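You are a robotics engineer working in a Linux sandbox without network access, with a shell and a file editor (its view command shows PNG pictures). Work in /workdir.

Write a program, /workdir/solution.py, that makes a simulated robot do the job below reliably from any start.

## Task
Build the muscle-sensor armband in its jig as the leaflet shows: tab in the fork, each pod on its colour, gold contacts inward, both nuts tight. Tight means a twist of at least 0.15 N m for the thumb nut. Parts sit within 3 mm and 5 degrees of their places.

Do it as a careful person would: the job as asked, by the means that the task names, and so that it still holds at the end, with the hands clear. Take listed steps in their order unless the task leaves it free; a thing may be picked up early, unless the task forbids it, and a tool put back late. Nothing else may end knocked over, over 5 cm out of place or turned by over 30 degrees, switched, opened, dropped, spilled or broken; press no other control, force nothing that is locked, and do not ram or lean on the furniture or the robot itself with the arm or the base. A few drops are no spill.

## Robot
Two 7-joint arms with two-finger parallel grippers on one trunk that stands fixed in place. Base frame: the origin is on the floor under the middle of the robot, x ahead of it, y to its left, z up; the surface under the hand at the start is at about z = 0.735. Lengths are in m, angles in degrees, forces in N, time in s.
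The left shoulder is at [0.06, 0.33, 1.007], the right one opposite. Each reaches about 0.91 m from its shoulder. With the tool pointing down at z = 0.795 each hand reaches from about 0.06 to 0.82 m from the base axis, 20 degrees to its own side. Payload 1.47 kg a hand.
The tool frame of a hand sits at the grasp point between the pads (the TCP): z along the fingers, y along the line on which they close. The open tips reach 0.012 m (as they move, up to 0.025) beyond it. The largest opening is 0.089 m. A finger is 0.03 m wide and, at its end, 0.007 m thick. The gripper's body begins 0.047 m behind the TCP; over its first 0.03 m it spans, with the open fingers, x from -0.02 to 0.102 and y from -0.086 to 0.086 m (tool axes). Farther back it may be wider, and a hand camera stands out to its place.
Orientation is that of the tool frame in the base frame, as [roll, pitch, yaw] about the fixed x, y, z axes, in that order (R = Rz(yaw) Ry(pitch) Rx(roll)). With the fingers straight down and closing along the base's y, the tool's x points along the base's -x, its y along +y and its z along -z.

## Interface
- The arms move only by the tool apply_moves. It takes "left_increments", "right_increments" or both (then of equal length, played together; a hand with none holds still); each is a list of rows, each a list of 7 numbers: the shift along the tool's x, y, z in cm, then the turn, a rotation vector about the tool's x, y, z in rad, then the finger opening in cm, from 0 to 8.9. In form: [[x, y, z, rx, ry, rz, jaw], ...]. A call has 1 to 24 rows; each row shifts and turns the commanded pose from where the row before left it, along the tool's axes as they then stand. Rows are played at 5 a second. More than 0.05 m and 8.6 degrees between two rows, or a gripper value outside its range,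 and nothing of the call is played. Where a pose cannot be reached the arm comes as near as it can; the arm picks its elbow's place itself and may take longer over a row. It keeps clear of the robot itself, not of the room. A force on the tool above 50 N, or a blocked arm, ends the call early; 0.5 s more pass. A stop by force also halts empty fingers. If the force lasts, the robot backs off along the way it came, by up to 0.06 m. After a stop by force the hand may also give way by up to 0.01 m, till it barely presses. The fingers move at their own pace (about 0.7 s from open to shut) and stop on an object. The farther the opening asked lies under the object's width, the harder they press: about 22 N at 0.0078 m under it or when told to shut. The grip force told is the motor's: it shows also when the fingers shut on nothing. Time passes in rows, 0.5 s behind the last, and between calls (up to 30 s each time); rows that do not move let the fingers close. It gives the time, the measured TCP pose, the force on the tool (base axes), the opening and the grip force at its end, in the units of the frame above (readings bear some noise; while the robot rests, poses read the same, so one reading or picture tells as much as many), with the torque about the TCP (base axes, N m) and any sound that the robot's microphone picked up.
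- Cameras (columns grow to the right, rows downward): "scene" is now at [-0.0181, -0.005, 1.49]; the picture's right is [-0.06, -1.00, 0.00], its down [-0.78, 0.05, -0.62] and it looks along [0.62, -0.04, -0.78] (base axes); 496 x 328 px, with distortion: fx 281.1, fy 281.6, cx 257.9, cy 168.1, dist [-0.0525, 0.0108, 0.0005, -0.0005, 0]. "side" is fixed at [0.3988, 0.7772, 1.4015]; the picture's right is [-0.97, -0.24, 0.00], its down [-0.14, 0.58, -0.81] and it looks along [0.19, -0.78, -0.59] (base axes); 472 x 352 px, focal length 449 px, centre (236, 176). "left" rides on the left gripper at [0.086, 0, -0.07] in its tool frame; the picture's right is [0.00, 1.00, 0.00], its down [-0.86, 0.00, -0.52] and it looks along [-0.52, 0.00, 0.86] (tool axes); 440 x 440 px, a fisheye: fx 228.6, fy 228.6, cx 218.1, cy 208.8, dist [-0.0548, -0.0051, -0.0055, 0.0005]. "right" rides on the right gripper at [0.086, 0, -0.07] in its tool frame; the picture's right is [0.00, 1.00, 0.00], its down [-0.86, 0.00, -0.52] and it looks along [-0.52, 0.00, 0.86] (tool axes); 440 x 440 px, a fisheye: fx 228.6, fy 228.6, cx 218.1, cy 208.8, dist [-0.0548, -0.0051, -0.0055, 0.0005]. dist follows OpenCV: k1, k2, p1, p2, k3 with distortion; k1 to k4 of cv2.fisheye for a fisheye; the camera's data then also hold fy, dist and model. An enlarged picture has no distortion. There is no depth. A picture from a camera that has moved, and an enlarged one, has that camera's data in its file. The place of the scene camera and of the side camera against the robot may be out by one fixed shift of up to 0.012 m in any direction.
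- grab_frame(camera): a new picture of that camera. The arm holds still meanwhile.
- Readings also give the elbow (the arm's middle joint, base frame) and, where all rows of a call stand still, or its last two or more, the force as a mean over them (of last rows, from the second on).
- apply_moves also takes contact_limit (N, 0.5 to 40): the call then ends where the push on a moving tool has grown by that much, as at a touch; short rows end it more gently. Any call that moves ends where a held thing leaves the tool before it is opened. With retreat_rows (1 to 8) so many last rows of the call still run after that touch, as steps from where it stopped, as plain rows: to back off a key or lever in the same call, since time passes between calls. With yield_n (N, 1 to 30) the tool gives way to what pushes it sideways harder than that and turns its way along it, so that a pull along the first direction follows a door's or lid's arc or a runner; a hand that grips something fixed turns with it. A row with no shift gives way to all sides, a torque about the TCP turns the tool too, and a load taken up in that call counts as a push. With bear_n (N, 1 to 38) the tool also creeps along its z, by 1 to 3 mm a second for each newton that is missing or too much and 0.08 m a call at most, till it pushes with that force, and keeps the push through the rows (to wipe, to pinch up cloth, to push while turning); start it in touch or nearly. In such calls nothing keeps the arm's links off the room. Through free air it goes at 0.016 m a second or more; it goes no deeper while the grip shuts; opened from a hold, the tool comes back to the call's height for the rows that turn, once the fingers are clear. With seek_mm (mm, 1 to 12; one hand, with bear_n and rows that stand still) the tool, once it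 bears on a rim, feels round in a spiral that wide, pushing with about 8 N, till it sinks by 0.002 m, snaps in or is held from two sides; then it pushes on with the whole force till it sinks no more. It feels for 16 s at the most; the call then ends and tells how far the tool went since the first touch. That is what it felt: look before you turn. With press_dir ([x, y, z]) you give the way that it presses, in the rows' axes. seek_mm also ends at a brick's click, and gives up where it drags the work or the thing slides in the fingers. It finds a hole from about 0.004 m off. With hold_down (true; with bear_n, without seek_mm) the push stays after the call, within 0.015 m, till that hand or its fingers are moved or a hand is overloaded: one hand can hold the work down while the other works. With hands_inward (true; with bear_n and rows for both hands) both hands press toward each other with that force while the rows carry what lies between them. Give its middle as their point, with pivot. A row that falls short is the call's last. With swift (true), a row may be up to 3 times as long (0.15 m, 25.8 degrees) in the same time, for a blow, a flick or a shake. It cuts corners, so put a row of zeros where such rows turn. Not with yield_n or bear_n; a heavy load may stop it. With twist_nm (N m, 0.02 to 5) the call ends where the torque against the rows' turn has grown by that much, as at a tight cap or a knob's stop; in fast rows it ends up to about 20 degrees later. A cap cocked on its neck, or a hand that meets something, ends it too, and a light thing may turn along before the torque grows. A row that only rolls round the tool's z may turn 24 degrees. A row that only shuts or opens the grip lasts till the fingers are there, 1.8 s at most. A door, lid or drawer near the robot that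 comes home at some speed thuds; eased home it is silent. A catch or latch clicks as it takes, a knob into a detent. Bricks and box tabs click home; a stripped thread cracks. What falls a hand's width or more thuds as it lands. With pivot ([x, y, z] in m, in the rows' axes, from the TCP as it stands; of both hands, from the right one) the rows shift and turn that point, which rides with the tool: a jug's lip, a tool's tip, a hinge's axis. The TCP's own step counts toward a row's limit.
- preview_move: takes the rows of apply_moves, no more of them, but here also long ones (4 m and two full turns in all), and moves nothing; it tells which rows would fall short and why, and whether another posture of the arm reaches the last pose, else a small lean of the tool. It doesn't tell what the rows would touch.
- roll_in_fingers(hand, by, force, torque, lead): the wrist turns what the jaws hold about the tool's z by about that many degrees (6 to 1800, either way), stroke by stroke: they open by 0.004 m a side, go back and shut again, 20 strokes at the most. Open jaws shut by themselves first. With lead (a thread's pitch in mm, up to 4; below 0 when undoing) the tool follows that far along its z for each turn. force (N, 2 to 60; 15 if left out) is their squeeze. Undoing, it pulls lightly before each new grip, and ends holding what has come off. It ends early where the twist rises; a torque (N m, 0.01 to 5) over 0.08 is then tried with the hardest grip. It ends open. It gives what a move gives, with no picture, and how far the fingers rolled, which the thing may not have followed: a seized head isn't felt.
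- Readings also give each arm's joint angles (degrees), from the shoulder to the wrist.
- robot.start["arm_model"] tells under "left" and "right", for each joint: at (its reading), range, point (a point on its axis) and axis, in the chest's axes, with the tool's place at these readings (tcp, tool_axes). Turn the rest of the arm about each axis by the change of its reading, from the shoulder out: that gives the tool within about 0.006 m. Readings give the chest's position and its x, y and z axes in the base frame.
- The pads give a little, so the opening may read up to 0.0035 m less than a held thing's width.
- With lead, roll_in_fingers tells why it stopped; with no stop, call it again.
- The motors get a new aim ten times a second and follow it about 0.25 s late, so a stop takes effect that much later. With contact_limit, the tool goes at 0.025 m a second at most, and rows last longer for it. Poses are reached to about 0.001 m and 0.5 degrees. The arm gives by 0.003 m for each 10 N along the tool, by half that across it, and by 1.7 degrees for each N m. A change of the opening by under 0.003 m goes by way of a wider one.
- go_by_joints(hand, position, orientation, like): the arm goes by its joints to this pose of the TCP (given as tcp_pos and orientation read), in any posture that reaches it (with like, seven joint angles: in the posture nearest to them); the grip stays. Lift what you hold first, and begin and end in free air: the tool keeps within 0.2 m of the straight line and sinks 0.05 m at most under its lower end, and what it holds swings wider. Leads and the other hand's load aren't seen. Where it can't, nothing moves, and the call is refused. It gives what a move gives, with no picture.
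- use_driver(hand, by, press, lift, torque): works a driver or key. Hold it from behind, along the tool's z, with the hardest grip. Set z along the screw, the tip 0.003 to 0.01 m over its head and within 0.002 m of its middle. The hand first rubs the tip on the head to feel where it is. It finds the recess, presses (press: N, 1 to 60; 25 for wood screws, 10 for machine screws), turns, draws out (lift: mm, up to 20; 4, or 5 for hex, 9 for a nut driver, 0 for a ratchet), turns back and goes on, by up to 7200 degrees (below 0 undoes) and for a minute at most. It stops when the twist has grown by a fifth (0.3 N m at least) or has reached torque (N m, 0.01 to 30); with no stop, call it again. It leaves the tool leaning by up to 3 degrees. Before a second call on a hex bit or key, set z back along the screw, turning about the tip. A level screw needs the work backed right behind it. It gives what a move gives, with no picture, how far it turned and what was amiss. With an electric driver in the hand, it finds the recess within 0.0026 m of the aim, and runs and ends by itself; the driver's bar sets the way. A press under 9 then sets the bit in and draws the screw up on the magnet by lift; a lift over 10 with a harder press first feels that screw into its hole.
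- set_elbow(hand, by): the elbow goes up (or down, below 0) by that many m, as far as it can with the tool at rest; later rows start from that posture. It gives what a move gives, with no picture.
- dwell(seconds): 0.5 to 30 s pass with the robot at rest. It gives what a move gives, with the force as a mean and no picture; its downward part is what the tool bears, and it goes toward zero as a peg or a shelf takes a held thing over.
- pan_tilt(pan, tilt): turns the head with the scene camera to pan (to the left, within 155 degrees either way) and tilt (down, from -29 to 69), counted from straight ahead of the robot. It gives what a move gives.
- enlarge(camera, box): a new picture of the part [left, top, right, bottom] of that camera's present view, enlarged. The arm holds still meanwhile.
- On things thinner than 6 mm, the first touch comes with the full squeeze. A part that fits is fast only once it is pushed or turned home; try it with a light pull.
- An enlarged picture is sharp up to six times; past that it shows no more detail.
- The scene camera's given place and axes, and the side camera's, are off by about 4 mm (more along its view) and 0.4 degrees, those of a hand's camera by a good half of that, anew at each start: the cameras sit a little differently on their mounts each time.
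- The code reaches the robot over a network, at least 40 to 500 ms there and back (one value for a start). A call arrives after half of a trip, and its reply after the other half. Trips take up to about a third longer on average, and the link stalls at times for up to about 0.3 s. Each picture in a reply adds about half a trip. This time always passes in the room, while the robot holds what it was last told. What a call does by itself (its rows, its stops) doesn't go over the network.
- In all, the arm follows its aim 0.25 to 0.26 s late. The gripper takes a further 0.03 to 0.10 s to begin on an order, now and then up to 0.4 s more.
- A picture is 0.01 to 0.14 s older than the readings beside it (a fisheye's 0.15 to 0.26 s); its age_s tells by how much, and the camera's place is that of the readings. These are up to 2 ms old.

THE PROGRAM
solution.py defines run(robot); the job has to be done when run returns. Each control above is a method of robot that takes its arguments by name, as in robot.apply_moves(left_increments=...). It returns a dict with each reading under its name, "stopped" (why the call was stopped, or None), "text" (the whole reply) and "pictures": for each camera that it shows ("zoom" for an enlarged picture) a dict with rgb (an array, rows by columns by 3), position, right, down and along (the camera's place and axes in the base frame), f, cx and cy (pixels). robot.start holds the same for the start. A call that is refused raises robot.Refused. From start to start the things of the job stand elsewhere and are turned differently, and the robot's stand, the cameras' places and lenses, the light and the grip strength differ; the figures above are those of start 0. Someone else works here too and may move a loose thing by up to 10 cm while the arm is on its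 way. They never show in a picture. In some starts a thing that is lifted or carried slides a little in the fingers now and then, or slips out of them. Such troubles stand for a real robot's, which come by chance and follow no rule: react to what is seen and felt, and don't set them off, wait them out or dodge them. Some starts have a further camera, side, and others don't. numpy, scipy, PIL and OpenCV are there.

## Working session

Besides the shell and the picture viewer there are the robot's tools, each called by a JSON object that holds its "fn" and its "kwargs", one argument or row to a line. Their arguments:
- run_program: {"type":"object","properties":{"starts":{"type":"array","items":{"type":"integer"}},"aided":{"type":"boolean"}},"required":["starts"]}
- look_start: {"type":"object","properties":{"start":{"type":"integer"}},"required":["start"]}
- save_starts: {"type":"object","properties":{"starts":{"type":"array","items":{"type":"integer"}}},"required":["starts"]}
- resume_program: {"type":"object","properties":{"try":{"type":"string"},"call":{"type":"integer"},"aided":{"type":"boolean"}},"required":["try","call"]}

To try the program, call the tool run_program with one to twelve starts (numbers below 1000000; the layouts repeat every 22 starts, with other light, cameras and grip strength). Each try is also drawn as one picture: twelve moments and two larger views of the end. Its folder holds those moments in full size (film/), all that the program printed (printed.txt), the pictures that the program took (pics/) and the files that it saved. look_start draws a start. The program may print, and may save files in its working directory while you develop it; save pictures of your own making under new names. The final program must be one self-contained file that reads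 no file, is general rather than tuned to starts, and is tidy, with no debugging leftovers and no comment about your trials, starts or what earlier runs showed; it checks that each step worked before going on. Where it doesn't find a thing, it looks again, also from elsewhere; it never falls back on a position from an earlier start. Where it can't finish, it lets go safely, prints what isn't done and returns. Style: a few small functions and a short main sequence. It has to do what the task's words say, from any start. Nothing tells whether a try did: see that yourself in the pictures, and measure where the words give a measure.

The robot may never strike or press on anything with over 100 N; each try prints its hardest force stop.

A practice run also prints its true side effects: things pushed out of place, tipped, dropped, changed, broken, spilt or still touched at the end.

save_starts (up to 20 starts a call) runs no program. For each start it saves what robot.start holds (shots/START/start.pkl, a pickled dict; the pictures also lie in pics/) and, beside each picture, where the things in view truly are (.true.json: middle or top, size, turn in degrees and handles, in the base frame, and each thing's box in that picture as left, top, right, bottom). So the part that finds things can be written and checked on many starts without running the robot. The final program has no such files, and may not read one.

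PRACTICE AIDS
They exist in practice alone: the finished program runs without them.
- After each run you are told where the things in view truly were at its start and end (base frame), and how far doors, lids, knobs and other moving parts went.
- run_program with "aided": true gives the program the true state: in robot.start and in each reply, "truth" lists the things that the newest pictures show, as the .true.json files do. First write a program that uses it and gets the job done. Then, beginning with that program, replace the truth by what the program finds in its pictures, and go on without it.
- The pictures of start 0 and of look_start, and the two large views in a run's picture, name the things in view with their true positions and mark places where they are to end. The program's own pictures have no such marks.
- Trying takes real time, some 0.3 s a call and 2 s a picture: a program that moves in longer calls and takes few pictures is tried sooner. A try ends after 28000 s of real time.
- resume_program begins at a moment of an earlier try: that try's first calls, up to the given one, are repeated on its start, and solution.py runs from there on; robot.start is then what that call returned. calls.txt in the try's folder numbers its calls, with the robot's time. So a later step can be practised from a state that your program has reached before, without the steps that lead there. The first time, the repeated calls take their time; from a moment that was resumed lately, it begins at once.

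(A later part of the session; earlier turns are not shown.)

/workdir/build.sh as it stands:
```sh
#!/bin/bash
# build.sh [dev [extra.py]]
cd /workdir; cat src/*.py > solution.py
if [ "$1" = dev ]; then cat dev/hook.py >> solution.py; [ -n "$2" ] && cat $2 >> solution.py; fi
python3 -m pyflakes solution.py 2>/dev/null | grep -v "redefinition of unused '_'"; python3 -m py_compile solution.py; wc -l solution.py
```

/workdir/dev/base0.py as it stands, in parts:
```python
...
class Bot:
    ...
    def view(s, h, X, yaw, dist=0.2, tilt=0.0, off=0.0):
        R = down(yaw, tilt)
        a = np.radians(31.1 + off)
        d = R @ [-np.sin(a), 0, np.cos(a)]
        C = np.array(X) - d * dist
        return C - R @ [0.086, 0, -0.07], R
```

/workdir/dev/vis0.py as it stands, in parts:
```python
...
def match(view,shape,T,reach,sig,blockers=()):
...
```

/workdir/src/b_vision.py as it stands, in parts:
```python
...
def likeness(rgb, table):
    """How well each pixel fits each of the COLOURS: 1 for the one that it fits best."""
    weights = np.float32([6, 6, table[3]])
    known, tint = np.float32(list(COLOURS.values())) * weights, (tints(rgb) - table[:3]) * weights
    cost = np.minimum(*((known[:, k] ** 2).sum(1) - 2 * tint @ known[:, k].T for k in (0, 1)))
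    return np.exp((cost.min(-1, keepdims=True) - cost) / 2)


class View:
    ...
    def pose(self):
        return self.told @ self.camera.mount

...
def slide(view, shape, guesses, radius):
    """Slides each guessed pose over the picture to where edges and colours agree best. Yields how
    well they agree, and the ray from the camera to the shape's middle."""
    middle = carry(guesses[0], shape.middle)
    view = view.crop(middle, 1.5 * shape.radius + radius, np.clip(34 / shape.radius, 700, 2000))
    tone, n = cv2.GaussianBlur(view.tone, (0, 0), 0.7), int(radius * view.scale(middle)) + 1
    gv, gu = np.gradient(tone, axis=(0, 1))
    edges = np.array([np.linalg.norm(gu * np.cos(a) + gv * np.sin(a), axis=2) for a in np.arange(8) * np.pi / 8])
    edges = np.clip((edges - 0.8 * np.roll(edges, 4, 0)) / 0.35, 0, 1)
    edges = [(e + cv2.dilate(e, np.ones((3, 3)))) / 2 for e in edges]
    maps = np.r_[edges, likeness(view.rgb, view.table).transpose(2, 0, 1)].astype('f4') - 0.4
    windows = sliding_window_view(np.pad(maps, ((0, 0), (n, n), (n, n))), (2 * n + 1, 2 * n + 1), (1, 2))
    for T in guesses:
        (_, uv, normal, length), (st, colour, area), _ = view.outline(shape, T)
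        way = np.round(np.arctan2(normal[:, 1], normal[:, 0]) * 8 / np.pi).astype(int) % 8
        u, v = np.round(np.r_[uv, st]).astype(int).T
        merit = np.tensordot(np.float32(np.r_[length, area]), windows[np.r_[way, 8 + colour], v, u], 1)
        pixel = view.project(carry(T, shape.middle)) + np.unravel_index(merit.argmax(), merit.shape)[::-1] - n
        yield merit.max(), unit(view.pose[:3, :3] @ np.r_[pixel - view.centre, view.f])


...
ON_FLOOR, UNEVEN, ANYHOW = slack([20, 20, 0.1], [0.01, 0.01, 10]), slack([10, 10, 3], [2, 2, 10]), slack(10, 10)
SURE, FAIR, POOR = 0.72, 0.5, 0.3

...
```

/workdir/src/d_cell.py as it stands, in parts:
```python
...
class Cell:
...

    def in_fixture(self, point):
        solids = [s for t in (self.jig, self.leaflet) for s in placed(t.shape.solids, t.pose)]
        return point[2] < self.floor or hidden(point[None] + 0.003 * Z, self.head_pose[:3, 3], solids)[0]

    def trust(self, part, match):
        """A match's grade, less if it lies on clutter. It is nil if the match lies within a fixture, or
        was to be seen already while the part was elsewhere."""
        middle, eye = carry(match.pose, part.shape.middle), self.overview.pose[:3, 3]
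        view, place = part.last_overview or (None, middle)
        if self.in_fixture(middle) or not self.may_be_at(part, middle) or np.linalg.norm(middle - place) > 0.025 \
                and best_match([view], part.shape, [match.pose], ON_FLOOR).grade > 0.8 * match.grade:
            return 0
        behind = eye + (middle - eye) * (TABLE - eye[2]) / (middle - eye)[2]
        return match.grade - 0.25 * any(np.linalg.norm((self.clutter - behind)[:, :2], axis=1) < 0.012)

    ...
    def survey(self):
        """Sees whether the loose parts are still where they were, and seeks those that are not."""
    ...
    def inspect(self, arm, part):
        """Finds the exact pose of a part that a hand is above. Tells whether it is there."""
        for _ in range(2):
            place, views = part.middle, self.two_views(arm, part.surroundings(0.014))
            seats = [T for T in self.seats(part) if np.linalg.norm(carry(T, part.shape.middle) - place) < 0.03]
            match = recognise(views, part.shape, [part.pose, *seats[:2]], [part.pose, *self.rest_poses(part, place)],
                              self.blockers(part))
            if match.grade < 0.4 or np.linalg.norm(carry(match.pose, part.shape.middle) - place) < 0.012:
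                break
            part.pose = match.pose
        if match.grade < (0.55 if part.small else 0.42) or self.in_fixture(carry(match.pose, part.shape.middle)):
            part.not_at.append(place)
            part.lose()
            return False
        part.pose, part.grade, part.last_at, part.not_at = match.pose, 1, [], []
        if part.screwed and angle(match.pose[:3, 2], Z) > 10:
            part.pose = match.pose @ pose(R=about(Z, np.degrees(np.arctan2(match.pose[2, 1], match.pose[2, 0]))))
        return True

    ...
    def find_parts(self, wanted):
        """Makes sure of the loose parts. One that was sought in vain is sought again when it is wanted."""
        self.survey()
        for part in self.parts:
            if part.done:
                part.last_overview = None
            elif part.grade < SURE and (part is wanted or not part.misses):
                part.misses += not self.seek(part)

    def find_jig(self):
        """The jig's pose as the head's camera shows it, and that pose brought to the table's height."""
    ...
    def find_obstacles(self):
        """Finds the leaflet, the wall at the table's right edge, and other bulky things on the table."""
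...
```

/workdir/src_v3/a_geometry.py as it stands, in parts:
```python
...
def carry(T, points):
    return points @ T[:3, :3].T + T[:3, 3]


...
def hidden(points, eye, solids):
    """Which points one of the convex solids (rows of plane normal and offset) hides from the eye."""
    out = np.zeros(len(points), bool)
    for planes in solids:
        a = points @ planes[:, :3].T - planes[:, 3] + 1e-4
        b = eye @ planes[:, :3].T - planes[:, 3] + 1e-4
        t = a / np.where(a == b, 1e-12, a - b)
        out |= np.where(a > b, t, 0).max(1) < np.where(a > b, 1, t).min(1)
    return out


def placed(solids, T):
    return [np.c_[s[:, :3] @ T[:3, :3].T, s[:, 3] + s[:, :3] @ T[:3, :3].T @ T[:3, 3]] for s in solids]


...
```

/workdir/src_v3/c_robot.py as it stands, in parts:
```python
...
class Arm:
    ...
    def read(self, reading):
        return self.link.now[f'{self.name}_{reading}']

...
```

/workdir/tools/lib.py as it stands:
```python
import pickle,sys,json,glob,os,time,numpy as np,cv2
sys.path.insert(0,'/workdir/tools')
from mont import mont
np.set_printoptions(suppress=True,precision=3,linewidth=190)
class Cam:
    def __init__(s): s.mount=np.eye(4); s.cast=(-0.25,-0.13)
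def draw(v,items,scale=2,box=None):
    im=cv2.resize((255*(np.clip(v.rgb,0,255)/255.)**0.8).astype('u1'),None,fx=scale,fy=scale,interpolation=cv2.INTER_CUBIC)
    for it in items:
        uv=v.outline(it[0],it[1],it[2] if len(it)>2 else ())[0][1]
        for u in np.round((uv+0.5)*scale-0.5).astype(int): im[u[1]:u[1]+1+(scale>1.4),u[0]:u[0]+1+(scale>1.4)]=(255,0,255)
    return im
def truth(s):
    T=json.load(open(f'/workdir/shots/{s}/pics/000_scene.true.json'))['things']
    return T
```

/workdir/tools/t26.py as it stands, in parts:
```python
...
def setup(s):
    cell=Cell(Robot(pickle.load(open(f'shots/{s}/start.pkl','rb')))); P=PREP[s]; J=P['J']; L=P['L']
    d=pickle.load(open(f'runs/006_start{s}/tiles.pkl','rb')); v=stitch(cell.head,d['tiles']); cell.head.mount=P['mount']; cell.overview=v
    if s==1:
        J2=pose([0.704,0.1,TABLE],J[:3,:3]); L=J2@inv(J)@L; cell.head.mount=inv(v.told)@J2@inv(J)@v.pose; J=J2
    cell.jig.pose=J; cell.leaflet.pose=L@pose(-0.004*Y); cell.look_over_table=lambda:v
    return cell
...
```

```bash
cd /workdir && python3 - <<'EOF'
def sub(f, a, b):
    s=open(f).read(); assert s.count(a)==1,(f,a,s.count(a)); open(f,'w').write(s.replace(a,b))
B,C,D,E=('src/b_vision.py','src/c_robot.py','src/d_cell.py','src/e_task.py')
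sub(D,'''    def in_fixture(self, point):
        solids = [s for t in (self.jig, self.leaflet) for s in placed(t.shape.solids, t.pose)]
        return point[2] < self.floor or hidden(point[None] + 0.003 * Z, self.head_pose[:3, 3], solids)[0]
''','''    def buried(self, part, match):
        """Whether a match puts a small part into the table or a fixture."""
        middle = carry(match.pose, part.shape.middle)
        solids = [s for t in (self.jig, self.leaflet) for s in placed(t.shape.solids, t.pose)]
        return part.small and (middle[2] < self.floor or hidden(middle[None], middle + Z, solids)[0])
''')
sub(D,'''        """A match's grade, less if it lies on clutter. It is nil if the match lies within a fixture, or
        was to be seen already while the part was elsewhere."""''','''        """A match's grade, less if it lies on clutter. It is nil if the part cannot be there, or if the
        match was to be seen already while the part was elsewhere."""''')
sub(D,"if self.in_fixture(middle) or not","if self.buried(part, match) or not")
sub(D,"or self.in_fixture(carry(match.pose, part.shape.middle)):","or self.buried(part, match):")
EOF
./build.sh dev
cat > tools/t26.py.new <<'EOF'
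EOF
rm tools/t26.py.new
python3 - <<'EOF'
s=open('/workdir/tools/t26.py').read()
s=s.replace("cell.jig.pose=J; cell.leaflet.pose=L@pose(-0.004*Y); cell.look_over_table=lambda:v","cell.jig.pose=J; cell.head.look=lambda *a:v; cell.head_pose=v.told; cell.find_obstacles(); cell.leaflet.pose=L@pose(-0.004*Y); cell.look_over_table=lambda:v")
open('/workdir/tools/t26.py','w').write(s)
EOF
export OMP_NUM_THREADS=1; (python3 tools/t26.py 0 1 2 3 4 5 > v/a.txt &  python3 tools/t26.py 6 7 8 9 10 > v/b.txt; wait); cat v/a.txt v/b.txt | grep "start\|BAD\|white\|black\|g0.[0-6]\|g0.7[01]" | cut -c1-130
```

```text
1555 solution.py
start 0 30s
  black pod   g0.85 err   1.2      2  3.2s 0.30 0.85
  white pod   g0.83 err   0.8      3  4.9s 0.50 0.48 0.83
start 1 111s
  black pod   g0.62 err   0.8     35 53.4s 0.57 0.34 0.58 0.47 0.62 0.41 0.43 0.43 0.52 0.43 0.37 0.42 0.24 0.37
  white pod   g0.76 err   0.4     12 16.4s 0.48 0.43 0.45 0.29 0.63 0.48 0.39 0.31 0.39 0.42 0.55 0.76
  blue pod    g0.63 err   0.3     12 18.4s 0.63 0.40 0.46 0.47 0.30 0.39 0.47 0.48 0.36 0.30 0.32 0.39
start 2 70s
  green pod   g0.69 err   0.6      7  9.9s 0.69 0.43 0.43 0.42 0.40 0.40 0.69
  red pod     g0.71 err   1.3      3  4.8s 0.71 0.01 0.71
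  black pod   g0.89 err   1.2      4  6.3s 0.31 0.60 0.32 0.89
  white pod   g0.73 err 619.7 BAD 18 29.3s 0.28 0.38 0.24 0.25 0.50 0.67 0.00 0.23 0.48 0.50 0.36 0.46 0.49 0.36
  purple pod  g0.68 err   1.5      4  6.2s 0.68 0.23 0.68 0.68
start 3 83s
  yellow pod  g0.69 err  11.2     21 26.4s 0.36 0.32 0.36 0.69 0.37 0.68 0.37 0.36 0.41 0.35 0.36 0.42 0.37 0.40
  red pod     g0.63 err   0.9      3  3.1s 0.63 0.05 0.63
  black pod   g0.76 err   1.3      3  4.9s 0.29 0.60 0.76
  white pod   g0.72 err 196.5 BAD 24 33.8s 0.47 0.26 0.50 0.46 0.46 0.47 0.61 0.43 0.46 0.20 0.42 0.45 0.42 0.33
start 4 105s
  black pod   g0.69 err   1.0     27 39.8s 0.32 0.58 0.41 0.60 0.43 0.43 0.56 0.40 0.69 0.41 0.50 0.53 0.69 0.49
  white pod   g0.71 err   1.0     33 46.3s 0.48 0.34 0.30 0.43 0.52 0.58 0.29 0.46 0.36 0.59 0.50 0.41 0.35 0.32
start 5 74s
  black pod   g0.66 err 621.0 BAD 25 32.3s 0.27 0.66 0.37 0.65 0.64 0.39 0.42 0.52 0.50 0.52 0.38 0.66 0.40 0.29
  white pod   g0.74 err   0.3     18 22.5s 0.48 0.31 0.47 0.46 0.50 0.60 0.27 0.48 0.56 0.22 0.41 0.22 0.35 0.44
  purple pod  g0.67 err   0.8      4  4.9s 0.67 0.04 0.67 0.66
start 6 64s
  black pod   g0.87 err   1.5      3  4.6s 0.31 0.62 0.87
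  white pod   g0.73 err 233.7 BAD 26 41.7s 0.50 0.29 0.28 0.47 0.45 0.47 0.27 0.61 0.32 0.71 0.56 0.38 0.69 0.50
start 7 102s
  black pod   g0.72 err   1.2     16 26.2s 0.30 0.32 0.35 0.38 0.27 0.33 0.38 0.45 0.72 0.34 0.27 0.32 0.32 0.58
  white pod   g0.69 err 187.6 BAD 32 48.2s 0.52 0.46 0.30 0.29 0.51 0.41 0.54 0.65 0.64 0.45 0.41 0.39 0.44 0.65
  purple pod  g0.66 err   1.2      3  4.9s 0.66 0.32 0.66
  blue pod    g0.73 err  12.1 BAD  1  1.7s 0.73
start 8 92s
  orange pod  g0.69 err   0.9      3  4.4s 0.68 0.69 0.06
  black pod   g0.85 err   1.0      3  4.6s 0.28 0.59 0.85
  white pod   g0.71 err 274.2 BAD 31 45.8s 0.47 0.26 0.21 0.32 0.47 0.45 0.40 0.54 0.46 0.30 0.68 0.41 0.31 0.65
  blue pod    g0.64 err   0.9     16 24.4s 0.32 0.35 0.63 0.44 0.49 0.25 0.32 0.35 0.49 0.43 0.49 0.43 0.31 0.64
start 9 44s
  orange pod  g0.75 err  14.9 BAD  3  4.6s 0.62 0.32 0.75
  black pod   g0.78 err   1.7      6  9.3s 0.29 0.31 0.31 0.28 0.32 0.78
  white pod   g0.85 err   1.4      3  4.7s 0.51 0.46 0.85
start 10 48s
  black pod   g0.74 err   0.4      9 13.3s 0.27 0.58 0.42 0.60 0.41 0.45 0.35 0.37 0.74
  white pod   g0.76 err   1.0     10 15.2s 0.47 0.23 0.51 0.47 0.52 0.52 0.27 0.32 0.53 0.76
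```

```bash
cd /workdir && sed -i 's/np.where(a == b, 1e-12, a - b)/np.where(a == b, -1e-12, a - b)/' src/a_geometry.py && ./build.sh dev
export OMP_NUM_THREADS=1; (python3 tools/t26.py 2 3 6 > v/a.txt &  python3 tools/t26.py 7 8 > v/b.txt; wait); cat v/a.txt v/b.txt | grep "start\|BAD\|white\|black" | cut -c1-130
```

```text
1555 solution.py
start 2 85s
  black pod   g0.89 err   1.2      4  6.2s 0.31 0.60 0.32 0.89
  white pod   g0.67 err   0.7     30 44.8s 0.28 0.38 0.24 0.25 0.50 0.67 0.00 0.23 0.48 0.50 0.36 0.46 0.49 0.36
start 3 101s
  black pod   g0.76 err   1.3      3  4.9s 0.29 0.60 0.76
  white pod   g0.71 err   1.4     29 46.2s 0.47 0.26 0.50 0.46 0.46 0.47 0.61 0.43 0.46 0.20 0.42 0.45 0.42 0.33
start 6 67s
  black pod   g0.87 err   1.5      3  4.3s 0.31 0.62 0.87
  white pod   g0.71 err  12.7 BAD 31 44.2s 0.50 0.29 0.28 0.47 0.45 0.47 0.27 0.61 0.32 0.71 0.56 0.38 0.69 0.50
start 7 99s
  black pod   g0.72 err   1.2     16 24.6s 0.30 0.32 0.35 0.38 0.27 0.33 0.38 0.45 0.72 0.34 0.27 0.32 0.32 0.58
  white pod   g0.51 err  84.8 BAD 32 48.1s 0.52 0.46 0.30 0.29 0.51 0.41 0.54 0.65 0.64 0.45 0.41 0.39 0.44 0.65
  blue pod    g0.73 err  12.1 BAD  1  1.7s 0.73
start 8 98s
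  black pod   g0.85 err   1.0      3  4.7s 0.28 0.59 0.85
  white pod   g0.65 err   1.3     31 49.6s 0.47 0.26 0.21 0.32 0.47 0.45 0.40 0.54 0.46 0.30 0.68 0.41 0.31 0.65
```

```bash
cd /workdir && sed -i 's/^SURE, FAIR, POOR = 0.72, 0.5, 0.3/CERTAIN, SURE, FAIR, POOR = 0.8, 0.72, 0.5, 0.3/' src/b_vision.py && sed -i 's/elif part.grade < SURE and (part is wanted/elif part.grade < CERTAIN and (part is wanted/' src/d_cell.py && ./build.sh dev
export OMP_NUM_THREADS=1; (python3 tools/mock.py 3 5 > v/a.txt 2>&1 &  python3 tools/mock.py 7 8 > v/b.txt 2>&1; wait); cat v/a.txt v/b.txt
```

```text
1555 solution.py
wall -0.546 clutter 1665
start 3 [0.654 0.1   0.735] [32, 23]
  white pod   [0.578 0.034] -> [0.486 0.126] left  w17 gtilt 0 tilt 0 c0.0  1.5s
  yellow pod  [0.732 0.068] -> [0.486 0.202] left  w17 gtilt 0 tilt 2 c0.0  2.0s
  pod ring    [0.609 0.303] -> SEAT left  w18 gtilt 0 tilt 0 c0.0  0.8s
  green pod   [0.566 0.485] -> SEAT left  w17 gtilt 0 tilt 0 c0.0  1.6s
  yellow pod  [0.486 0.202] -> SEAT left  w17 gtilt 0 tilt 0 c1.3  3.2s
  orange pod  [ 0.637 -0.301] -> SEAT right w17 gtilt 15 tilt 15 c1.3  3.7s
  red pod     [0.775 0.125] -> [0.486 0.202] left  w26 gtilt 15 tilt 15 c0.0  1.8s
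  red pod     [0.486 0.202] -> SEAT left  w17 gtilt 0 tilt 0 c1.3  2.7s
  black pod   [0.47  0.043] -> SEAT left  w17 gtilt 0 tilt 0 c0.0  1.9s
  white pod   [0.486 0.126] -> SEAT left  w17 gtilt 0 tilt 0 c1.3  1.9s
  purple pod  [0.496 0.299] -> SEAT left  w17 gtilt 0 tilt 0 c1.3  2.6s
  blue pod    [ 0.433 -0.006] -> SEAT left  w17 gtilt 0 tilt 0 c1.3  2.5s
  top ring    [ 0.496 -0.122] -> SEAT right w18 gtilt 0 tilt 0 c0.0  1.4s
  first nut   [ 0.605 -0.061] -> SEAT right w22 gtilt 0 tilt 0 c0.0  6.8s
  second nut  [ 0.77  -0.248] -> [0.498 0.11 ] right w22 gtilt 0 tilt 0 c0.0  5.9s
  second nut  [0.498 0.11 ] -> SEAT left  w22 gtilt 0 tilt 0 c0.0  4.2s
time 469.29999999999075
wall -0.546 clutter 1665
start 5 [0.654 0.1   0.735] [32, 23]
  blue pod    [0.702 0.153] -> [0.486 0.01 ] left  w17 gtilt 0 tilt 0 c0.0  1.4s
  black pod   [0.705 0.048] -> [0.478 0.162] left  w26 gtilt 45 tilt 45 c4.0  2.1s
  pod ring    [0.59  0.266] -> SEAT left  w18 gtilt 0 tilt 0 c0.0  1.2s
  green pod   [0.812 0.383] -> SEAT left  w17 gtilt 15 tilt 15 c0.0  1.3s
  yellow pod  [ 0.523 -0.122] -> SEAT left  w17 gtilt 0 tilt 0 c1.3  2.9s
  orange pod  [ 0.442 -0.271] -> SEAT left  w17 gtilt 0 tilt 0 c1.3  2.2s
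  red pod     [0.56 0.15] -> SEAT left  w17 gtilt 0 tilt 0 c1.3  3.0s
  black pod   [0.478 0.162] -> SEAT left  w17 gtilt 0 tilt 0 c0.0  1.0s
  white pod   [0.744 0.203] -> SEAT left  w17 gtilt 0 tilt 0 c1.3  2.5s
  purple pod  [ 0.577 -0.015] -> SEAT left  w17 gtilt 0 tilt 0 c1.3  2.9s
  blue pod    [0.486 0.01 ] -> SEAT left  w17 gtilt 0 tilt 0 c1.3  2.3s
  top ring    [ 0.636 -0.261] -> SEAT right w18 gtilt 0 tilt 0 c0.0  0.6s
  first nut   [0.505 0.088] -> SEAT left  w22 gtilt 0 tilt 0 c0.0  4.5s
  second nut  [ 0.667 -0.148] -> [0.498 0.03 ] right w22 gtilt 0 tilt 0 c0.0  5.8s
  second nut  [0.498 0.03 ] -> SEAT left  w22 gtilt 0 tilt 0 c0.0  3.5s
time 449.2999999999915
wall -0.55 clutter 2225
start 7 [ 0.654 -0.     0.735] [27, 27]
  black pod   [ 0.593 -0.026] -> [ 0.486 -0.002] right w17 gtilt 0 tilt 0 c0.0  1.4s
  yellow pod  [0.613 0.028] -> [0.486 0.074] right w17 gtilt 0 tilt 0 c0.0  1.1s
  white pod   [ 0.651 -0.008] -> [0.442 0.142] left  w17 gtilt 0 tilt 0 c0.0  1.7s
  green pod   [ 0.707 -0.017] -> [0.41  0.026] right w17 gtilt 0 tilt 1 c0.0  1.7s
  pod ring    [0.533 0.242] -> SEAT right w18 gtilt 0 tilt 0 c0.0  1.1s
  green pod   [0.41  0.026] -> SEAT left  w17 gtilt 0 tilt 0 c0.0  1.2s
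  yellow pod  [0.486 0.074] -> SEAT left  w17 gtilt 0 tilt 0 c1.3  4.8s
  orange pod  [ 0.666 -0.326] -> SEAT right w17 gtilt 0 tilt 0 c1.3  1.6s
  red pod     [0.665 0.244] -> SEAT left  w17 gtilt 0 tilt 0 c1.3  2.7s
  black pod   [ 0.486 -0.002] -> SEAT right w17 gtilt 0 tilt 0 c0.0  0.9s
  white pod   [0.442 0.142] -> SEAT right w17 gtilt 0 tilt 0 c1.3  2.2s
  purple pod  [0.766 0.041] -> [ 0.486 -0.002] left  w26 gtilt 15 tilt 15 c0.0  4.1s
  purple pod  [ 0.486 -0.002] -> SEAT right w17 gtilt 0 tilt 0 c1.3  3.6s
  blue pod    [ 0.422 -0.174] -> SEAT right w17 gtilt 0 tilt 0 c1.3  2.0s
  top ring    [ 0.47  -0.148] -> SEAT right w18 gtilt 0 tilt 0 c0.0  1.0s
  first nut   [ 0.615 -0.301] -> SEAT right w22 gtilt 0 tilt 0 c0.0  4.7s
  second nut  [ 0.664 -0.154] -> SEAT right w22 gtilt 0 tilt 0 c0.0  6.8s
time 505.1999999999898
wall -0.546 clutter 1665
start 8 [0.654 0.1   0.735] [32, 23]
  green pod   [0.559 0.133] -> [0.486 0.05 ] left  w26 gtilt 0 tilt 0 c0.0  0.7s
  white pod   [0.595 0.068] -> [ 0.494 -0.03 ] right w17 gtilt 0 tilt 0 c0.0  1.5s
  black pod   [0.686 0.076] -> [0.486 0.13 ] left  w17 gtilt 0 tilt 0 c0.0  1.5s
  yellow pod  [0.755 0.081] -> [0.466 0.21 ] left  w17 gtilt 15 tilt 15 c0.0  1.3s
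  pod ring    [0.572 0.291] -> SEAT left  w18 gtilt 0 tilt 0 c0.0  0.6s
  green pod   [0.486 0.05 ] -> SEAT left  w17 gtilt 0 tilt 0 c0.0  2.1s
  yellow pod  [0.466 0.21 ] -> SEAT left  w17 gtilt 0 tilt 0 c1.3  2.5s
  orange pod  [ 0.65 -0.02] -> SEAT left  w17 gtilt 0 tilt 0 c1.3  2.3s
  red pod     [ 0.576 -0.026] -> SEAT left  w17 gtilt 0 tilt 0 c1.3  3.0s
  black pod   [0.486 0.13 ] -> SEAT left  w17 gtilt 0 tilt 0 c0.0  0.7s
  white pod   [ 0.494 -0.03 ] -> SEAT right w17 gtilt 0 tilt 0 c1.3  2.2s
  purple pod  [0.76  0.185] -> SEAT left  w17 gtilt 0 tilt 0 c0.0  2.5s
  blue pod    [ 0.473 -0.14 ] -> SEAT left  w17 gtilt 0 tilt 0 c1.3  3.4s
  top ring    [ 0.596 -0.127] -> SEAT right w18 gtilt 0 tilt 0 c0.0  0.7s
  first nut   [ 0.824 -0.275] -> [0.498 0.05 ] right w22 gtilt 15 tilt 15 c3.0  3.1s
  first nut   [0.498 0.05 ] -> SEAT left  w22 gtilt 0 tilt 0 c0.0  4.4s
  second nut  [ 0.726 -0.287] -> [0.498 0.05 ] right w22 gtilt 0 tilt 0 c0.0  4.5s
  second nut  [0.498 0.05 ] -> SEAT left  w22 gtilt 0 tilt 0 c0.0  3.3s
time 532.6999999999927
```

```bash
cd /workdir && free -m && cat /sys/fs/cgroup/memory.max 2>/dev/null; nproc; cat > tools/t30.py <<'EOF'
import resource
exec(open('tools/t26.py').read().split("if __name__")[0])
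r=lambda:resource.getrusage(0).ru_maxrss/1000
print(r()); cell=setup(0); print(r(),cell.overview.rgb.shape); cell.survey(); print(r())
EOF
OMP_NUM_THREADS=1 python3 tools/t30.py
```

```text
               total        used        free      shared  buff/cache   available
Mem:            3987         353        3491          13         367        3633
Swap:              0           0           0
2
86.652
437.244 (579, 1326, 3)
437.244
```

```bash
cd /workdir && cat > tools/t30.py <<'EOF'
import resource, tracemalloc
exec(open('tools/t26.py').read().split("if __name__")[0])
r=lambda:resource.getrusage(0).ru_maxrss/1000
tracemalloc.start()
def watch(name):
    old=globals()[name]
    def f(*a,**k):
        tracemalloc.reset_peak(); c=tracemalloc.get_traced_memory()[0]; x=old(*a,**k); p=tracemalloc.get_traced_memory()[1]
        if p-c>25e6: print(name,'base %.0f peak +%.0f'%(c/1e6,(p-c)/1e6),a[1].colour if name=='_loc' else '')
        return x
    globals()[name]=f
for n in('_loc','stitch','table_map','hidden','clearance'): 
    if n!='hidden': watch(n)
print(r()); cell=setup(0); print(r(),cell.overview.rgb.shape); cell.find_jig(); print(r()); cell.survey(); print(r())
EOF
OMP_NUM_THREADS=1 python3 tools/t30.py
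```

```text
86.976
stitch base 13 peak +48 
_loc base 32 peak +268 white
442.832 (579, 1326, 3)
_loc base 28 peak +352 steel
497.632
_loc base 28 peak +30 slate
_loc base 28 peak +30 slate
497.632
```

```bash
cd /workdir && python3 - <<'EOF'
def sub(f, a, b):
    s=open(f).read(); assert s.count(a)==1,(f,a,s.count(a)); open(f,'w').write(s.replace(a,b))
B='src/b_vision.py'
sub(B,'''        merit = np.tensordot(np.float32(np.r_[length, area]), windows[np.r_[way, 8 + colour], v, u], 1)
''','''        weight, layer, lots = np.float32(np.r_[length, area]), np.r_[way, 8 + colour], len(u) // 200 + 1
        merit = sum(np.tensordot(weight[k::lots], windows[layer[k::lots], v[k::lots], u[k::lots]], 1) for k in range(lots))
''')
EOF
OMP_NUM_THREADS=1 python3 tools/t30.py
```

```text
86.4
stitch base 13 peak +48 
_loc base 32 peak +268 white
442.612 (579, 1326, 3)
_loc base 28 peak +352 steel
497.384
_loc base 28 peak +29 slate
_loc base 28 peak +29 slate
497.384
```

```bash
cd /workdir && python3 - <<'EOF'
def sub(f, a, b):
    s=open(f).read(); assert s.count(a)==1,(f,a,s.count(a)); open(f,'w').write(s.replace(a,b))
B='src/b_vision.py'
sub(B,'''        weight, layer, lots = np.float32(np.r_[length, area]), np.r_[way, 8 + colour], len(u) // 200 + 1
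        merit = sum(np.tensordot(weight[k::lots], windows[layer[k::lots], v[k::lots], u[k::lots]], 1) for k in range(lots))
''','''        merit = np.tensordot(np.float32(np.r_[length, area]), windows[np.r_[way, 8 + colour], v, u], 1)
''')
sub(B,'''    edges = np.array([np.linalg.norm(gu * np.cos(a) + gv * np.sin(a), axis=2) for a in np.arange(8) * np.pi / 8])
    edges = np.clip((edges - 0.8 * np.roll(edges, 4, 0)) / 0.35, 0, 1)
    edges = [(e + cv2.dilate(e, np.ones((3, 3)))) / 2 for e in edges]
    maps = np.r_[edges, likeness(view.rgb, view.table).transpose(2, 0, 1)].astype('f4') - 0.4
    windows = sliding_window_view(np.pad(maps, ((0, 0), (n, n), (n, n))), (2 * n + 1, 2 * n + 1), (1, 2))
''','''    maps = [np.linalg.norm(gu * np.cos(a) + gv * np.sin(a), axis=2) for a in np.arange(8, dtype='f4') * np.pi / 8]
    maps = [np.clip((maps[k] - 0.8 * maps[k - 4]) / 0.35, 0, 1) for k in range(8)]
    maps = [(e + cv2.dilate(e, np.ones((3, 3)))) / 2 for e in maps] + [*likeness(view.rgb, view.table).transpose(2, 0, 1)]
    maps = [np.pad(layer - 0.4, n) for layer in maps]
    windows = sliding_window_view(np.float32(maps), (2 * n + 1, 2 * n + 1), (1, 2))
''')
EOF
OMP_NUM_THREADS=1 python3 tools/t30.py; python3 -c "import numpy; print(numpy.__version__)"
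```

```text
86.564
stitch base 13 peak +48 
_loc base 32 peak +240 white
426.132 (579, 1326, 3)
_loc base 28 peak +249 steel
426.132
_loc base 28 peak +29 slate
_loc base 28 peak +29 slate
426.132
2.3.5
```

{"fn": "run_program", "kwargs": {
  "starts": [0,2,3,4,5,6,7,8],
  "aided": true
}}

```text
start 0: the program ran to its end; ended at 1856 s after 683 calls; force stops 0; side effects: none; picture: runs/017_start0/film.png
truly, at the start (base frame, m): pod ring middle [0.562, 0.164, 0.768], turned 164.0 degrees; top ring middle [0.479, -0.154, 0.74], turned -2.0 degrees; sensor pod middle [0.829, 0.368, 0.762], turned 0.0 degrees; sensor pod middle [0.586, -0.197, 0.762], turned -79.0 degrees; sensor pod middle [0.725, 0.031, 0.77], turned -23.0 degrees; sensor pod middle [0.697, 0.247, 0.762], turned 6.0 degrees; sensor pod middle [0.482, 0.004, 0.762], turned 127.0 degrees; sensor pod middle [0.605, -0.01, 0.77], turned 122.0 degrees; sensor pod middle [0.679, 0.351, 0.762], turned 114.0 degrees; sensor pod middle [0.533, -0.028, 0.762], turned -73.0 degrees; thumb nut middle [0.668, -0.151, 0.742], turned -87.0 degrees; thumb nut middle [0.517, -0.354, 0.742], turned 28.0 degrees; leaflet middle [0.879, 0.022, 0.868], turned -88.0 degrees
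truly, at the end (base frame, m): pod ring middle [0.647, 0.0, 0.776], turned -90.0 degrees; top ring middle [0.655, 0.0, 0.794], turned -90.0 degrees; sensor pod middle [0.685, -0.042, 0.771], turned 36.0 degrees; sensor pod middle [0.704, -0.016, 0.771], turned 72.0 degrees; sensor pod middle [0.704, 0.016, 0.771], turned 108.0 degrees; sensor pod middle [0.686, 0.042, 0.771], turned 144.0 degrees; sensor pod middle [0.624, 0.043, 0.771], turned -144.0 degrees; sensor pod middle [0.605, 0.017, 0.771], turned -108.0 degrees; sensor pod middle [0.605, -0.016, 0.771], turned -72.0 degrees; sensor pod middle [0.624, -0.042, 0.771], turned -36.0 degrees; thumb nut middle [0.654, -0.053, 0.806], turned -112.0 degrees; thumb nut middle [0.655, 0.053, 0.806], turned -8.0 degrees
Trying again: the orange pod is no longer there.
Trying again: the second nut is not in the fingers.
The armband is built.

start 2: the program ran to its end; ended at 1772 s after 675 calls; force stops 0; side effects: none; picture: runs/017_start2/film.png
truly, at the start (base frame, m): pod ring middle [0.595, 0.452, 0.768], turned -37.0 degrees; top ring middle [0.461, 0.123, 0.74], turned -136.0 degrees; sensor pod middle [0.626, 0.321, 0.762], turned 153.0 degrees; sensor pod middle [0.653, -0.074, 0.762], turned -141.0 degrees; sensor pod middle [0.821, -0.044, 0.762], turned 138.0 degrees; sensor pod middle [0.626, 0.177, 0.77], turned 80.0 degrees; sensor pod middle [0.476, -0.022, 0.762], turned -2.0 degrees; sensor pod middle [0.889, 0.475, 0.762], turned 151.0 degrees; sensor pod middle [0.762, 0.546, 0.762], turned 41.0 degrees; sensor pod middle [0.704, 0.164, 0.77], turned -141.0 degrees; thumb nut middle [0.474, -0.082, 0.742], turned 157.0 degrees; thumb nut middle [0.665, -0.185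, 0.742], turned 132.0 degrees
truly, at the end (base frame, m): pod ring middle [0.647, 0.2, 0.776], turned -89.0 degrees; top ring middle [0.655, 0.2, 0.794], turned -90.0 degrees; sensor pod middle [0.686, 0.158, 0.771], turned 36.0 degrees; sensor pod middle [0.705, 0.185, 0.771], turned 72.0 degrees; sensor pod middle [0.704, 0.217, 0.771], turned 108.0 degrees; sensor pod middle [0.685, 0.243, 0.771], turned 145.0 degrees; sensor pod middle [0.624, 0.242, 0.771], turned -143.0 degrees; sensor pod middle [0.605, 0.216, 0.771], turned -108.0 degrees; sensor pod middle [0.606, 0.184, 0.771], turned -72.0 degrees; sensor pod middle [0.625, 0.158, 0.771], turned -36.0 degrees; thumb nut middle [0.654, 0.254, 0.806], turned 120.0 degrees; thumb nut middle [0.655, 0.148, 0.806], turned 96.0 degrees
Trying again: the second nut is not in the fingers.
The armband is built.

start 3: the program ran to its end; ended at 1970 s after 701 calls; force stops 0; side effects: none; picture: runs/017_start3/film.png
truly, at the start (base frame, m): pod ring middle [0.609, 0.295, 0.768], turned 0.0 degrees; top ring middle [0.496, -0.122, 0.74], turned -90.0 degrees; sensor pod middle [0.774, 0.125, 0.762], turned 78.0 degrees; sensor pod middle [0.638, -0.3, 0.762], turned -44.0 degrees; sensor pod middle [0.732, 0.069, 0.77], turned 17.0 degrees; sensor pod middle [0.567, 0.484, 0.762], turned -142.0 degrees; sensor pod middle [0.434, -0.006, 0.762], turned -71.0 degrees; sensor pod middle [0.496, 0.3, 0.762], turned 28.0 degrees; sensor pod middle [0.578, 0.033, 0.77], turned 158.0 degrees; sensor pod middle [0.471, 0.043, 0.762], turned -98.0 degrees; thumb nut middle [0.605, -0.061, 0.742], turned -54.0 degrees; thumb nut middle [0.77, -0.248, 0.742], turned 73.0 degrees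; headphones middle [0.905, -0.44, 0.772], turned -80.0 degrees; insulating tape middle [0.955, -0.3, 0.744], turned -90.0 degrees
truly, at the end (base frame, m): pod ring middle [0.647, 0.101, 0.776], turned -89.0 degrees; top ring middle [0.655, 0.101, 0.794], turned -89.0 degrees; sensor pod middle [0.686, 0.059, 0.771], turned 37.0 degrees; sensor pod middle [0.705, 0.085, 0.771], turned 73.0 degrees; sensor pod middle [0.704, 0.117, 0.771], turned 109.0 degrees; sensor pod middle [0.685, 0.143, 0.771], turned 145.0 degrees; sensor pod middle [0.624, 0.143, 0.771], turned -143.0 degrees; sensor pod middle [0.605, 0.117, 0.771], turned -107.0 degrees; sensor pod middle [0.606, 0.084, 0.771], turned -71.0 degrees; sensor pod middle [0.625, 0.058, 0.771], turned -35.0 degrees; thumb nut middle [0.656, 0.048, 0.806], turned -117.0 degrees; thumb nut middle [0.655, 0.154, 0.806], turned 25.0 degrees
Trying again: the pod ring is not in the fingers.
The armband is built.

start 4: the program ran to its end; ended at 1869 s after 787 calls; force stops 0; side effects: none; picture: runs/017_start4/film.png
truly, at the start (base frame, m): pod ring middle [0.623, 0.282, 0.768], turned -69.0 degrees; top ring middle [0.641, -0.061, 0.74], turned -153.0 degrees; sensor pod middle [0.766, 0.001, 0.762], turned -124.0 degrees; sensor pod middle [0.632, -0.291, 0.762], turned -75.0 degrees; sensor pod middle [0.561, 0.069, 0.77], turned -147.0 degrees; sensor pod middle [0.704, 0.494, 0.762], turned -147.0 degrees; sensor pod middle [0.472, -0.255, 0.762], turned 42.0 degrees; sensor pod middle [0.5, 0.203, 0.762], turned -113.0 degrees; sensor pod middle [0.691, 0.103, 0.77], turned 126.0 degrees; sensor pod middle [0.606, -0.353, 0.762], turned -37.0 degrees; thumb nut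 middle [0.813, -0.261, 0.742], turned 151.0 degrees; thumb nut middle [0.474, -0.123, 0.742], turned 140.0 degrees
truly, at the end (base frame, m): pod ring middle [0.647, 0.101, 0.776], turned -89.0 degrees; top ring middle [0.655, 0.101, 0.794], turned -89.0 degrees; sensor pod middle [0.686, 0.059, 0.771], turned 37.0 degrees; sensor pod middle [0.705, 0.085, 0.771], turned 73.0 degrees; sensor pod middle [0.705, 0.117, 0.771], turned 109.0 degrees; sensor pod middle [0.685, 0.143, 0.771], turned 145.0 degrees; sensor pod middle [0.624, 0.143, 0.771], turned -143.0 degrees; sensor pod middle [0.605, 0.116, 0.771], turned -107.0 degrees; sensor pod middle [0.606, 0.084, 0.771], turned -71.0 degrees; sensor pod middle [0.625, 0.058, 0.771], turned -35.0 degrees; thumb nut middle [0.655, 0.048, 0.806], turned 117.0 degrees; thumb nut middle [0.654, 0.154, 0.806], turned 102.0 degrees
Trying again: the left arm was stopped on its way.
Trying again: the white pod is not in the fingers.
The armband is built.

start 5: the program ran to its end; ended at 1761 s after 690 calls; force stops 0; side effects: none; picture: runs/017_start5/film.png
truly, at the start (base frame, m): pod ring middle [0.598, 0.265, 0.768], turned 82.0 degrees; top ring middle [0.636, -0.26, 0.74], turned -169.0 degrees; sensor pod middle [0.56, 0.149, 0.77], turned -178.0 degrees; sensor pod middle [0.441, -0.27, 0.762], turned 45.0 degrees; sensor pod middle [0.524, -0.122, 0.762], turned -105.0 degrees; sensor pod middle [0.812, 0.382, 0.762], turned 172.0 degrees; sensor pod middle [0.701, 0.152, 0.77], turned 143.0 degrees; sensor pod middle [0.576, -0.014, 0.762], turned 36.0 degrees; sensor pod middle [0.744, 0.202, 0.762], turned 167.0 degrees; sensor pod middle [0.706, 0.049, 0.751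], turned 103.0 degrees; thumb nut middle [0.505, 0.088, 0.742], turned 123.0 degrees; thumb nut middle [0.667, -0.148, 0.742], turned 77.0 degrees
truly, at the end (base frame, m): pod ring middle [0.647, 0.101, 0.776], turned -89.0 degrees; top ring middle [0.655, 0.101, 0.794], turned 91.0 degrees; sensor pod middle [0.686, 0.059, 0.771], turned 37.0 degrees; sensor pod middle [0.705, 0.085, 0.771], turned 72.0 degrees; sensor pod middle [0.705, 0.117, 0.771], turned 109.0 degrees; sensor pod middle [0.685, 0.143, 0.771], turned 145.0 degrees; sensor pod middle [0.624, 0.143, 0.771], turned -143.0 degrees; sensor pod middle [0.605, 0.116, 0.771], turned -107.0 degrees; sensor pod middle [0.606, 0.084, 0.771], turned -71.0 degrees; sensor pod middle [0.625, 0.058, 0.771], turned -35.0 degrees; thumb nut middle [0.655, 0.154, 0.806], turned 124.0 degrees; thumb nut middle [0.656, 0.048, 0.806], turned -94.0 degrees
Trying again: the black pod is not in the fingers.
Trying again: the second nut does not get to its place.
The armband is built.

start 6: the program ran to its end; ended at 1798 s after 738 calls; force stops 0; side effects: none; picture: runs/017_start6/film.png
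truly, at the start (base frame, m): pod ring middle [0.616, 0.281, 0.768], turned 129.0 degrees; top ring middle [0.638, -0.07, 0.74], turned -96.0 degrees; sensor pod middle [0.615, 0.117, 0.77], turned -52.0 degrees; sensor pod middle [0.797, -0.201, 0.743], turned 118.0 degrees; sensor pod middle [0.767, 0.073, 0.762], turned -80.0 degrees; sensor pod middle [0.83, 0.333, 0.762], turned -159.0 degrees; sensor pod middle [0.694, 0.029, 0.77], turned -132.0 degrees; sensor pod middle [0.822, 0.456, 0.762], turned -173.0 degrees; sensor pod middle [0.727, 0.151, 0.77], turned 129.0 degrees; sensor pod middle [0.755, -0.279, 0.762], turned -144.0 degrees; thumb nut middle [0.571, -0.236, 0.742], turned -15.0 degrees; thumb nut middle [0.43, -0.231, 0.742], turned 65.0 degrees
truly, at the end (base frame, m): pod ring middle [0.647, 0.1, 0.776], turned -90.0 degrees; top ring middle [0.655, 0.1, 0.794], turned -90.0 degrees; sensor pod middle [0.686, 0.058, 0.771], turned 36.0 degrees; sensor pod middle [0.705, 0.084, 0.771], turned 72.0 degrees; sensor pod middle [0.705, 0.116, 0.771], turned 108.0 degrees; sensor pod middle [0.686, 0.142, 0.771], turned 144.0 degrees; sensor pod middle [0.624, 0.142, 0.771], turned -144.0 degrees; sensor pod middle [0.606, 0.116, 0.771], turned -108.0 degrees; sensor pod middle [0.606, 0.084, 0.771], turned -72.0 degrees; sensor pod middle [0.625, 0.058, 0.771], turned -36.0 degrees; thumb nut middle [0.655, 0.047, 0.806], turned -70.0 degrees; thumb nut middle [0.655, 0.153, 0.806], turned 28.0 degrees
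Trying again: the left arm was stopped on its way.
The armband is built.

start 7: the program ran to its end; ended at 1925 s after 717 calls; force stops 0; side effects: none; picture: runs/017_start7/film.png
truly, at the start (base frame, m): pod ring middle [0.527, 0.248, 0.768], turned -129.0 degrees; top ring middle [0.47, -0.148, 0.74], turned -130.0 degrees; sensor pod middle [0.665, 0.245, 0.762], turned -26.0 degrees; sensor pod middle [0.667, -0.326, 0.762], turned -81.0 degrees; sensor pod middle [0.613, 0.029, 0.77], turned 8.0 degrees; sensor pod middle [0.707, -0.018, 0.77], turned -172.0 degrees; sensor pod middle [0.422, -0.175, 0.772], turned 176.0 degrees; sensor pod middle [0.765, 0.041, 0.762], turned 71.0 degrees; sensor pod middle [0.651, -0.009, 0.77], turned -167.0 degrees; sensor pod middle [0.593, -0.025, 0.77], turned 9.0 degrees; thumb nut middle [0.615, -0.301, 0.742], turned -176.0 degrees; thumb nut middle [0.664, -0.154, 0.742], turned -162.0 degrees
truly, at the end (base frame, m): pod ring middle [0.647, 0.0, 0.776], turned -90.0 degrees; top ring middle [0.655, -0.001, 0.794], turned -91.0 degrees; sensor pod middle [0.685, -0.043, 0.771], turned 35.0 degrees; sensor pod middle [0.705, -0.017, 0.771], turned 72.0 degrees; sensor pod middle [0.705, 0.015, 0.771], turned 107.0 degrees; sensor pod middle [0.686, 0.042, 0.771], turned 143.0 degrees; sensor pod middle [0.625, 0.042, 0.771], turned -145.0 degrees; sensor pod middle [0.605, 0.016, 0.771], turned -108.0 degrees; sensor pod middle [0.605, -0.016, 0.771], turned -72.0 degrees; sensor pod middle [0.624, -0.042, 0.771], turned -36.0 degrees; thumb nut middle [0.655, -0.053, 0.806], turned 144.0 degrees; thumb nut middle [0.655, 0.053, 0.806], turned 151.0 degrees
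The armband is built.

start 8: the program ran to its end; ended at 1980 s after 732 calls; force stops 0; side effects: none; picture: runs/017_start8/film.png
truly, at the start (base frame, m): pod ring middle [0.572, 0.283, 0.768], turned 2.0 degrees; top ring middle [0.595, -0.127, 0.74], turned -95.0 degrees; sensor pod middle [0.577, -0.025, 0.762], turned -60.0 degrees; sensor pod middle [0.65, -0.021, 0.762], turned 169.0 degrees; sensor pod middle [0.755, 0.082, 0.762], turned -23.0 degrees; sensor pod middle [0.56, 0.132, 0.77], turned -126.0 degrees; sensor pod middle [0.473, -0.139, 0.762], turned 22.0 degrees; sensor pod middle [0.761, 0.185, 0.762], turned -114.0 degrees; sensor pod middle [0.594, 0.067, 0.77], turned 138.0 degrees; sensor pod middle [0.687, 0.077, 0.77], turned -35.0 degrees; thumb nut middle [0.824, -0.275, 0.742], turned -88.0 degrees; thumb nut middle [0.726, -0.287, 0.742], turned 13.0 degrees; leaflet middle [0.894, 0.046, 0.868], turned -92.0 degrees
truly, at the end (base frame, m): pod ring middle [0.647, 0.1, 0.776], turned -90.0 degrees; top ring middle [0.655, 0.1, 0.794], turned -90.0 degrees; sensor pod middle [0.686, 0.058, 0.771], turned 36.0 degrees; sensor pod middle [0.705, 0.084, 0.771], turned 72.0 degrees; sensor pod middle [0.705, 0.116, 0.771], turned 108.0 degrees; sensor pod middle [0.686, 0.142, 0.771], turned 144.0 degrees; sensor pod middle [0.624, 0.142, 0.771], turned -144.0 degrees; sensor pod middle [0.605, 0.116, 0.771], turned -108.0 degrees; sensor pod middle [0.605, 0.084, 0.771], turned -72.0 degrees; sensor pod middle [0.624, 0.058, 0.771], turned -36.0 degrees; thumb nut middle [0.655, 0.047, 0.806], turned -128.0 degrees; thumb nut middle [0.655, 0.153, 0.806], turned -52.0 degrees
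The armband is built.
```

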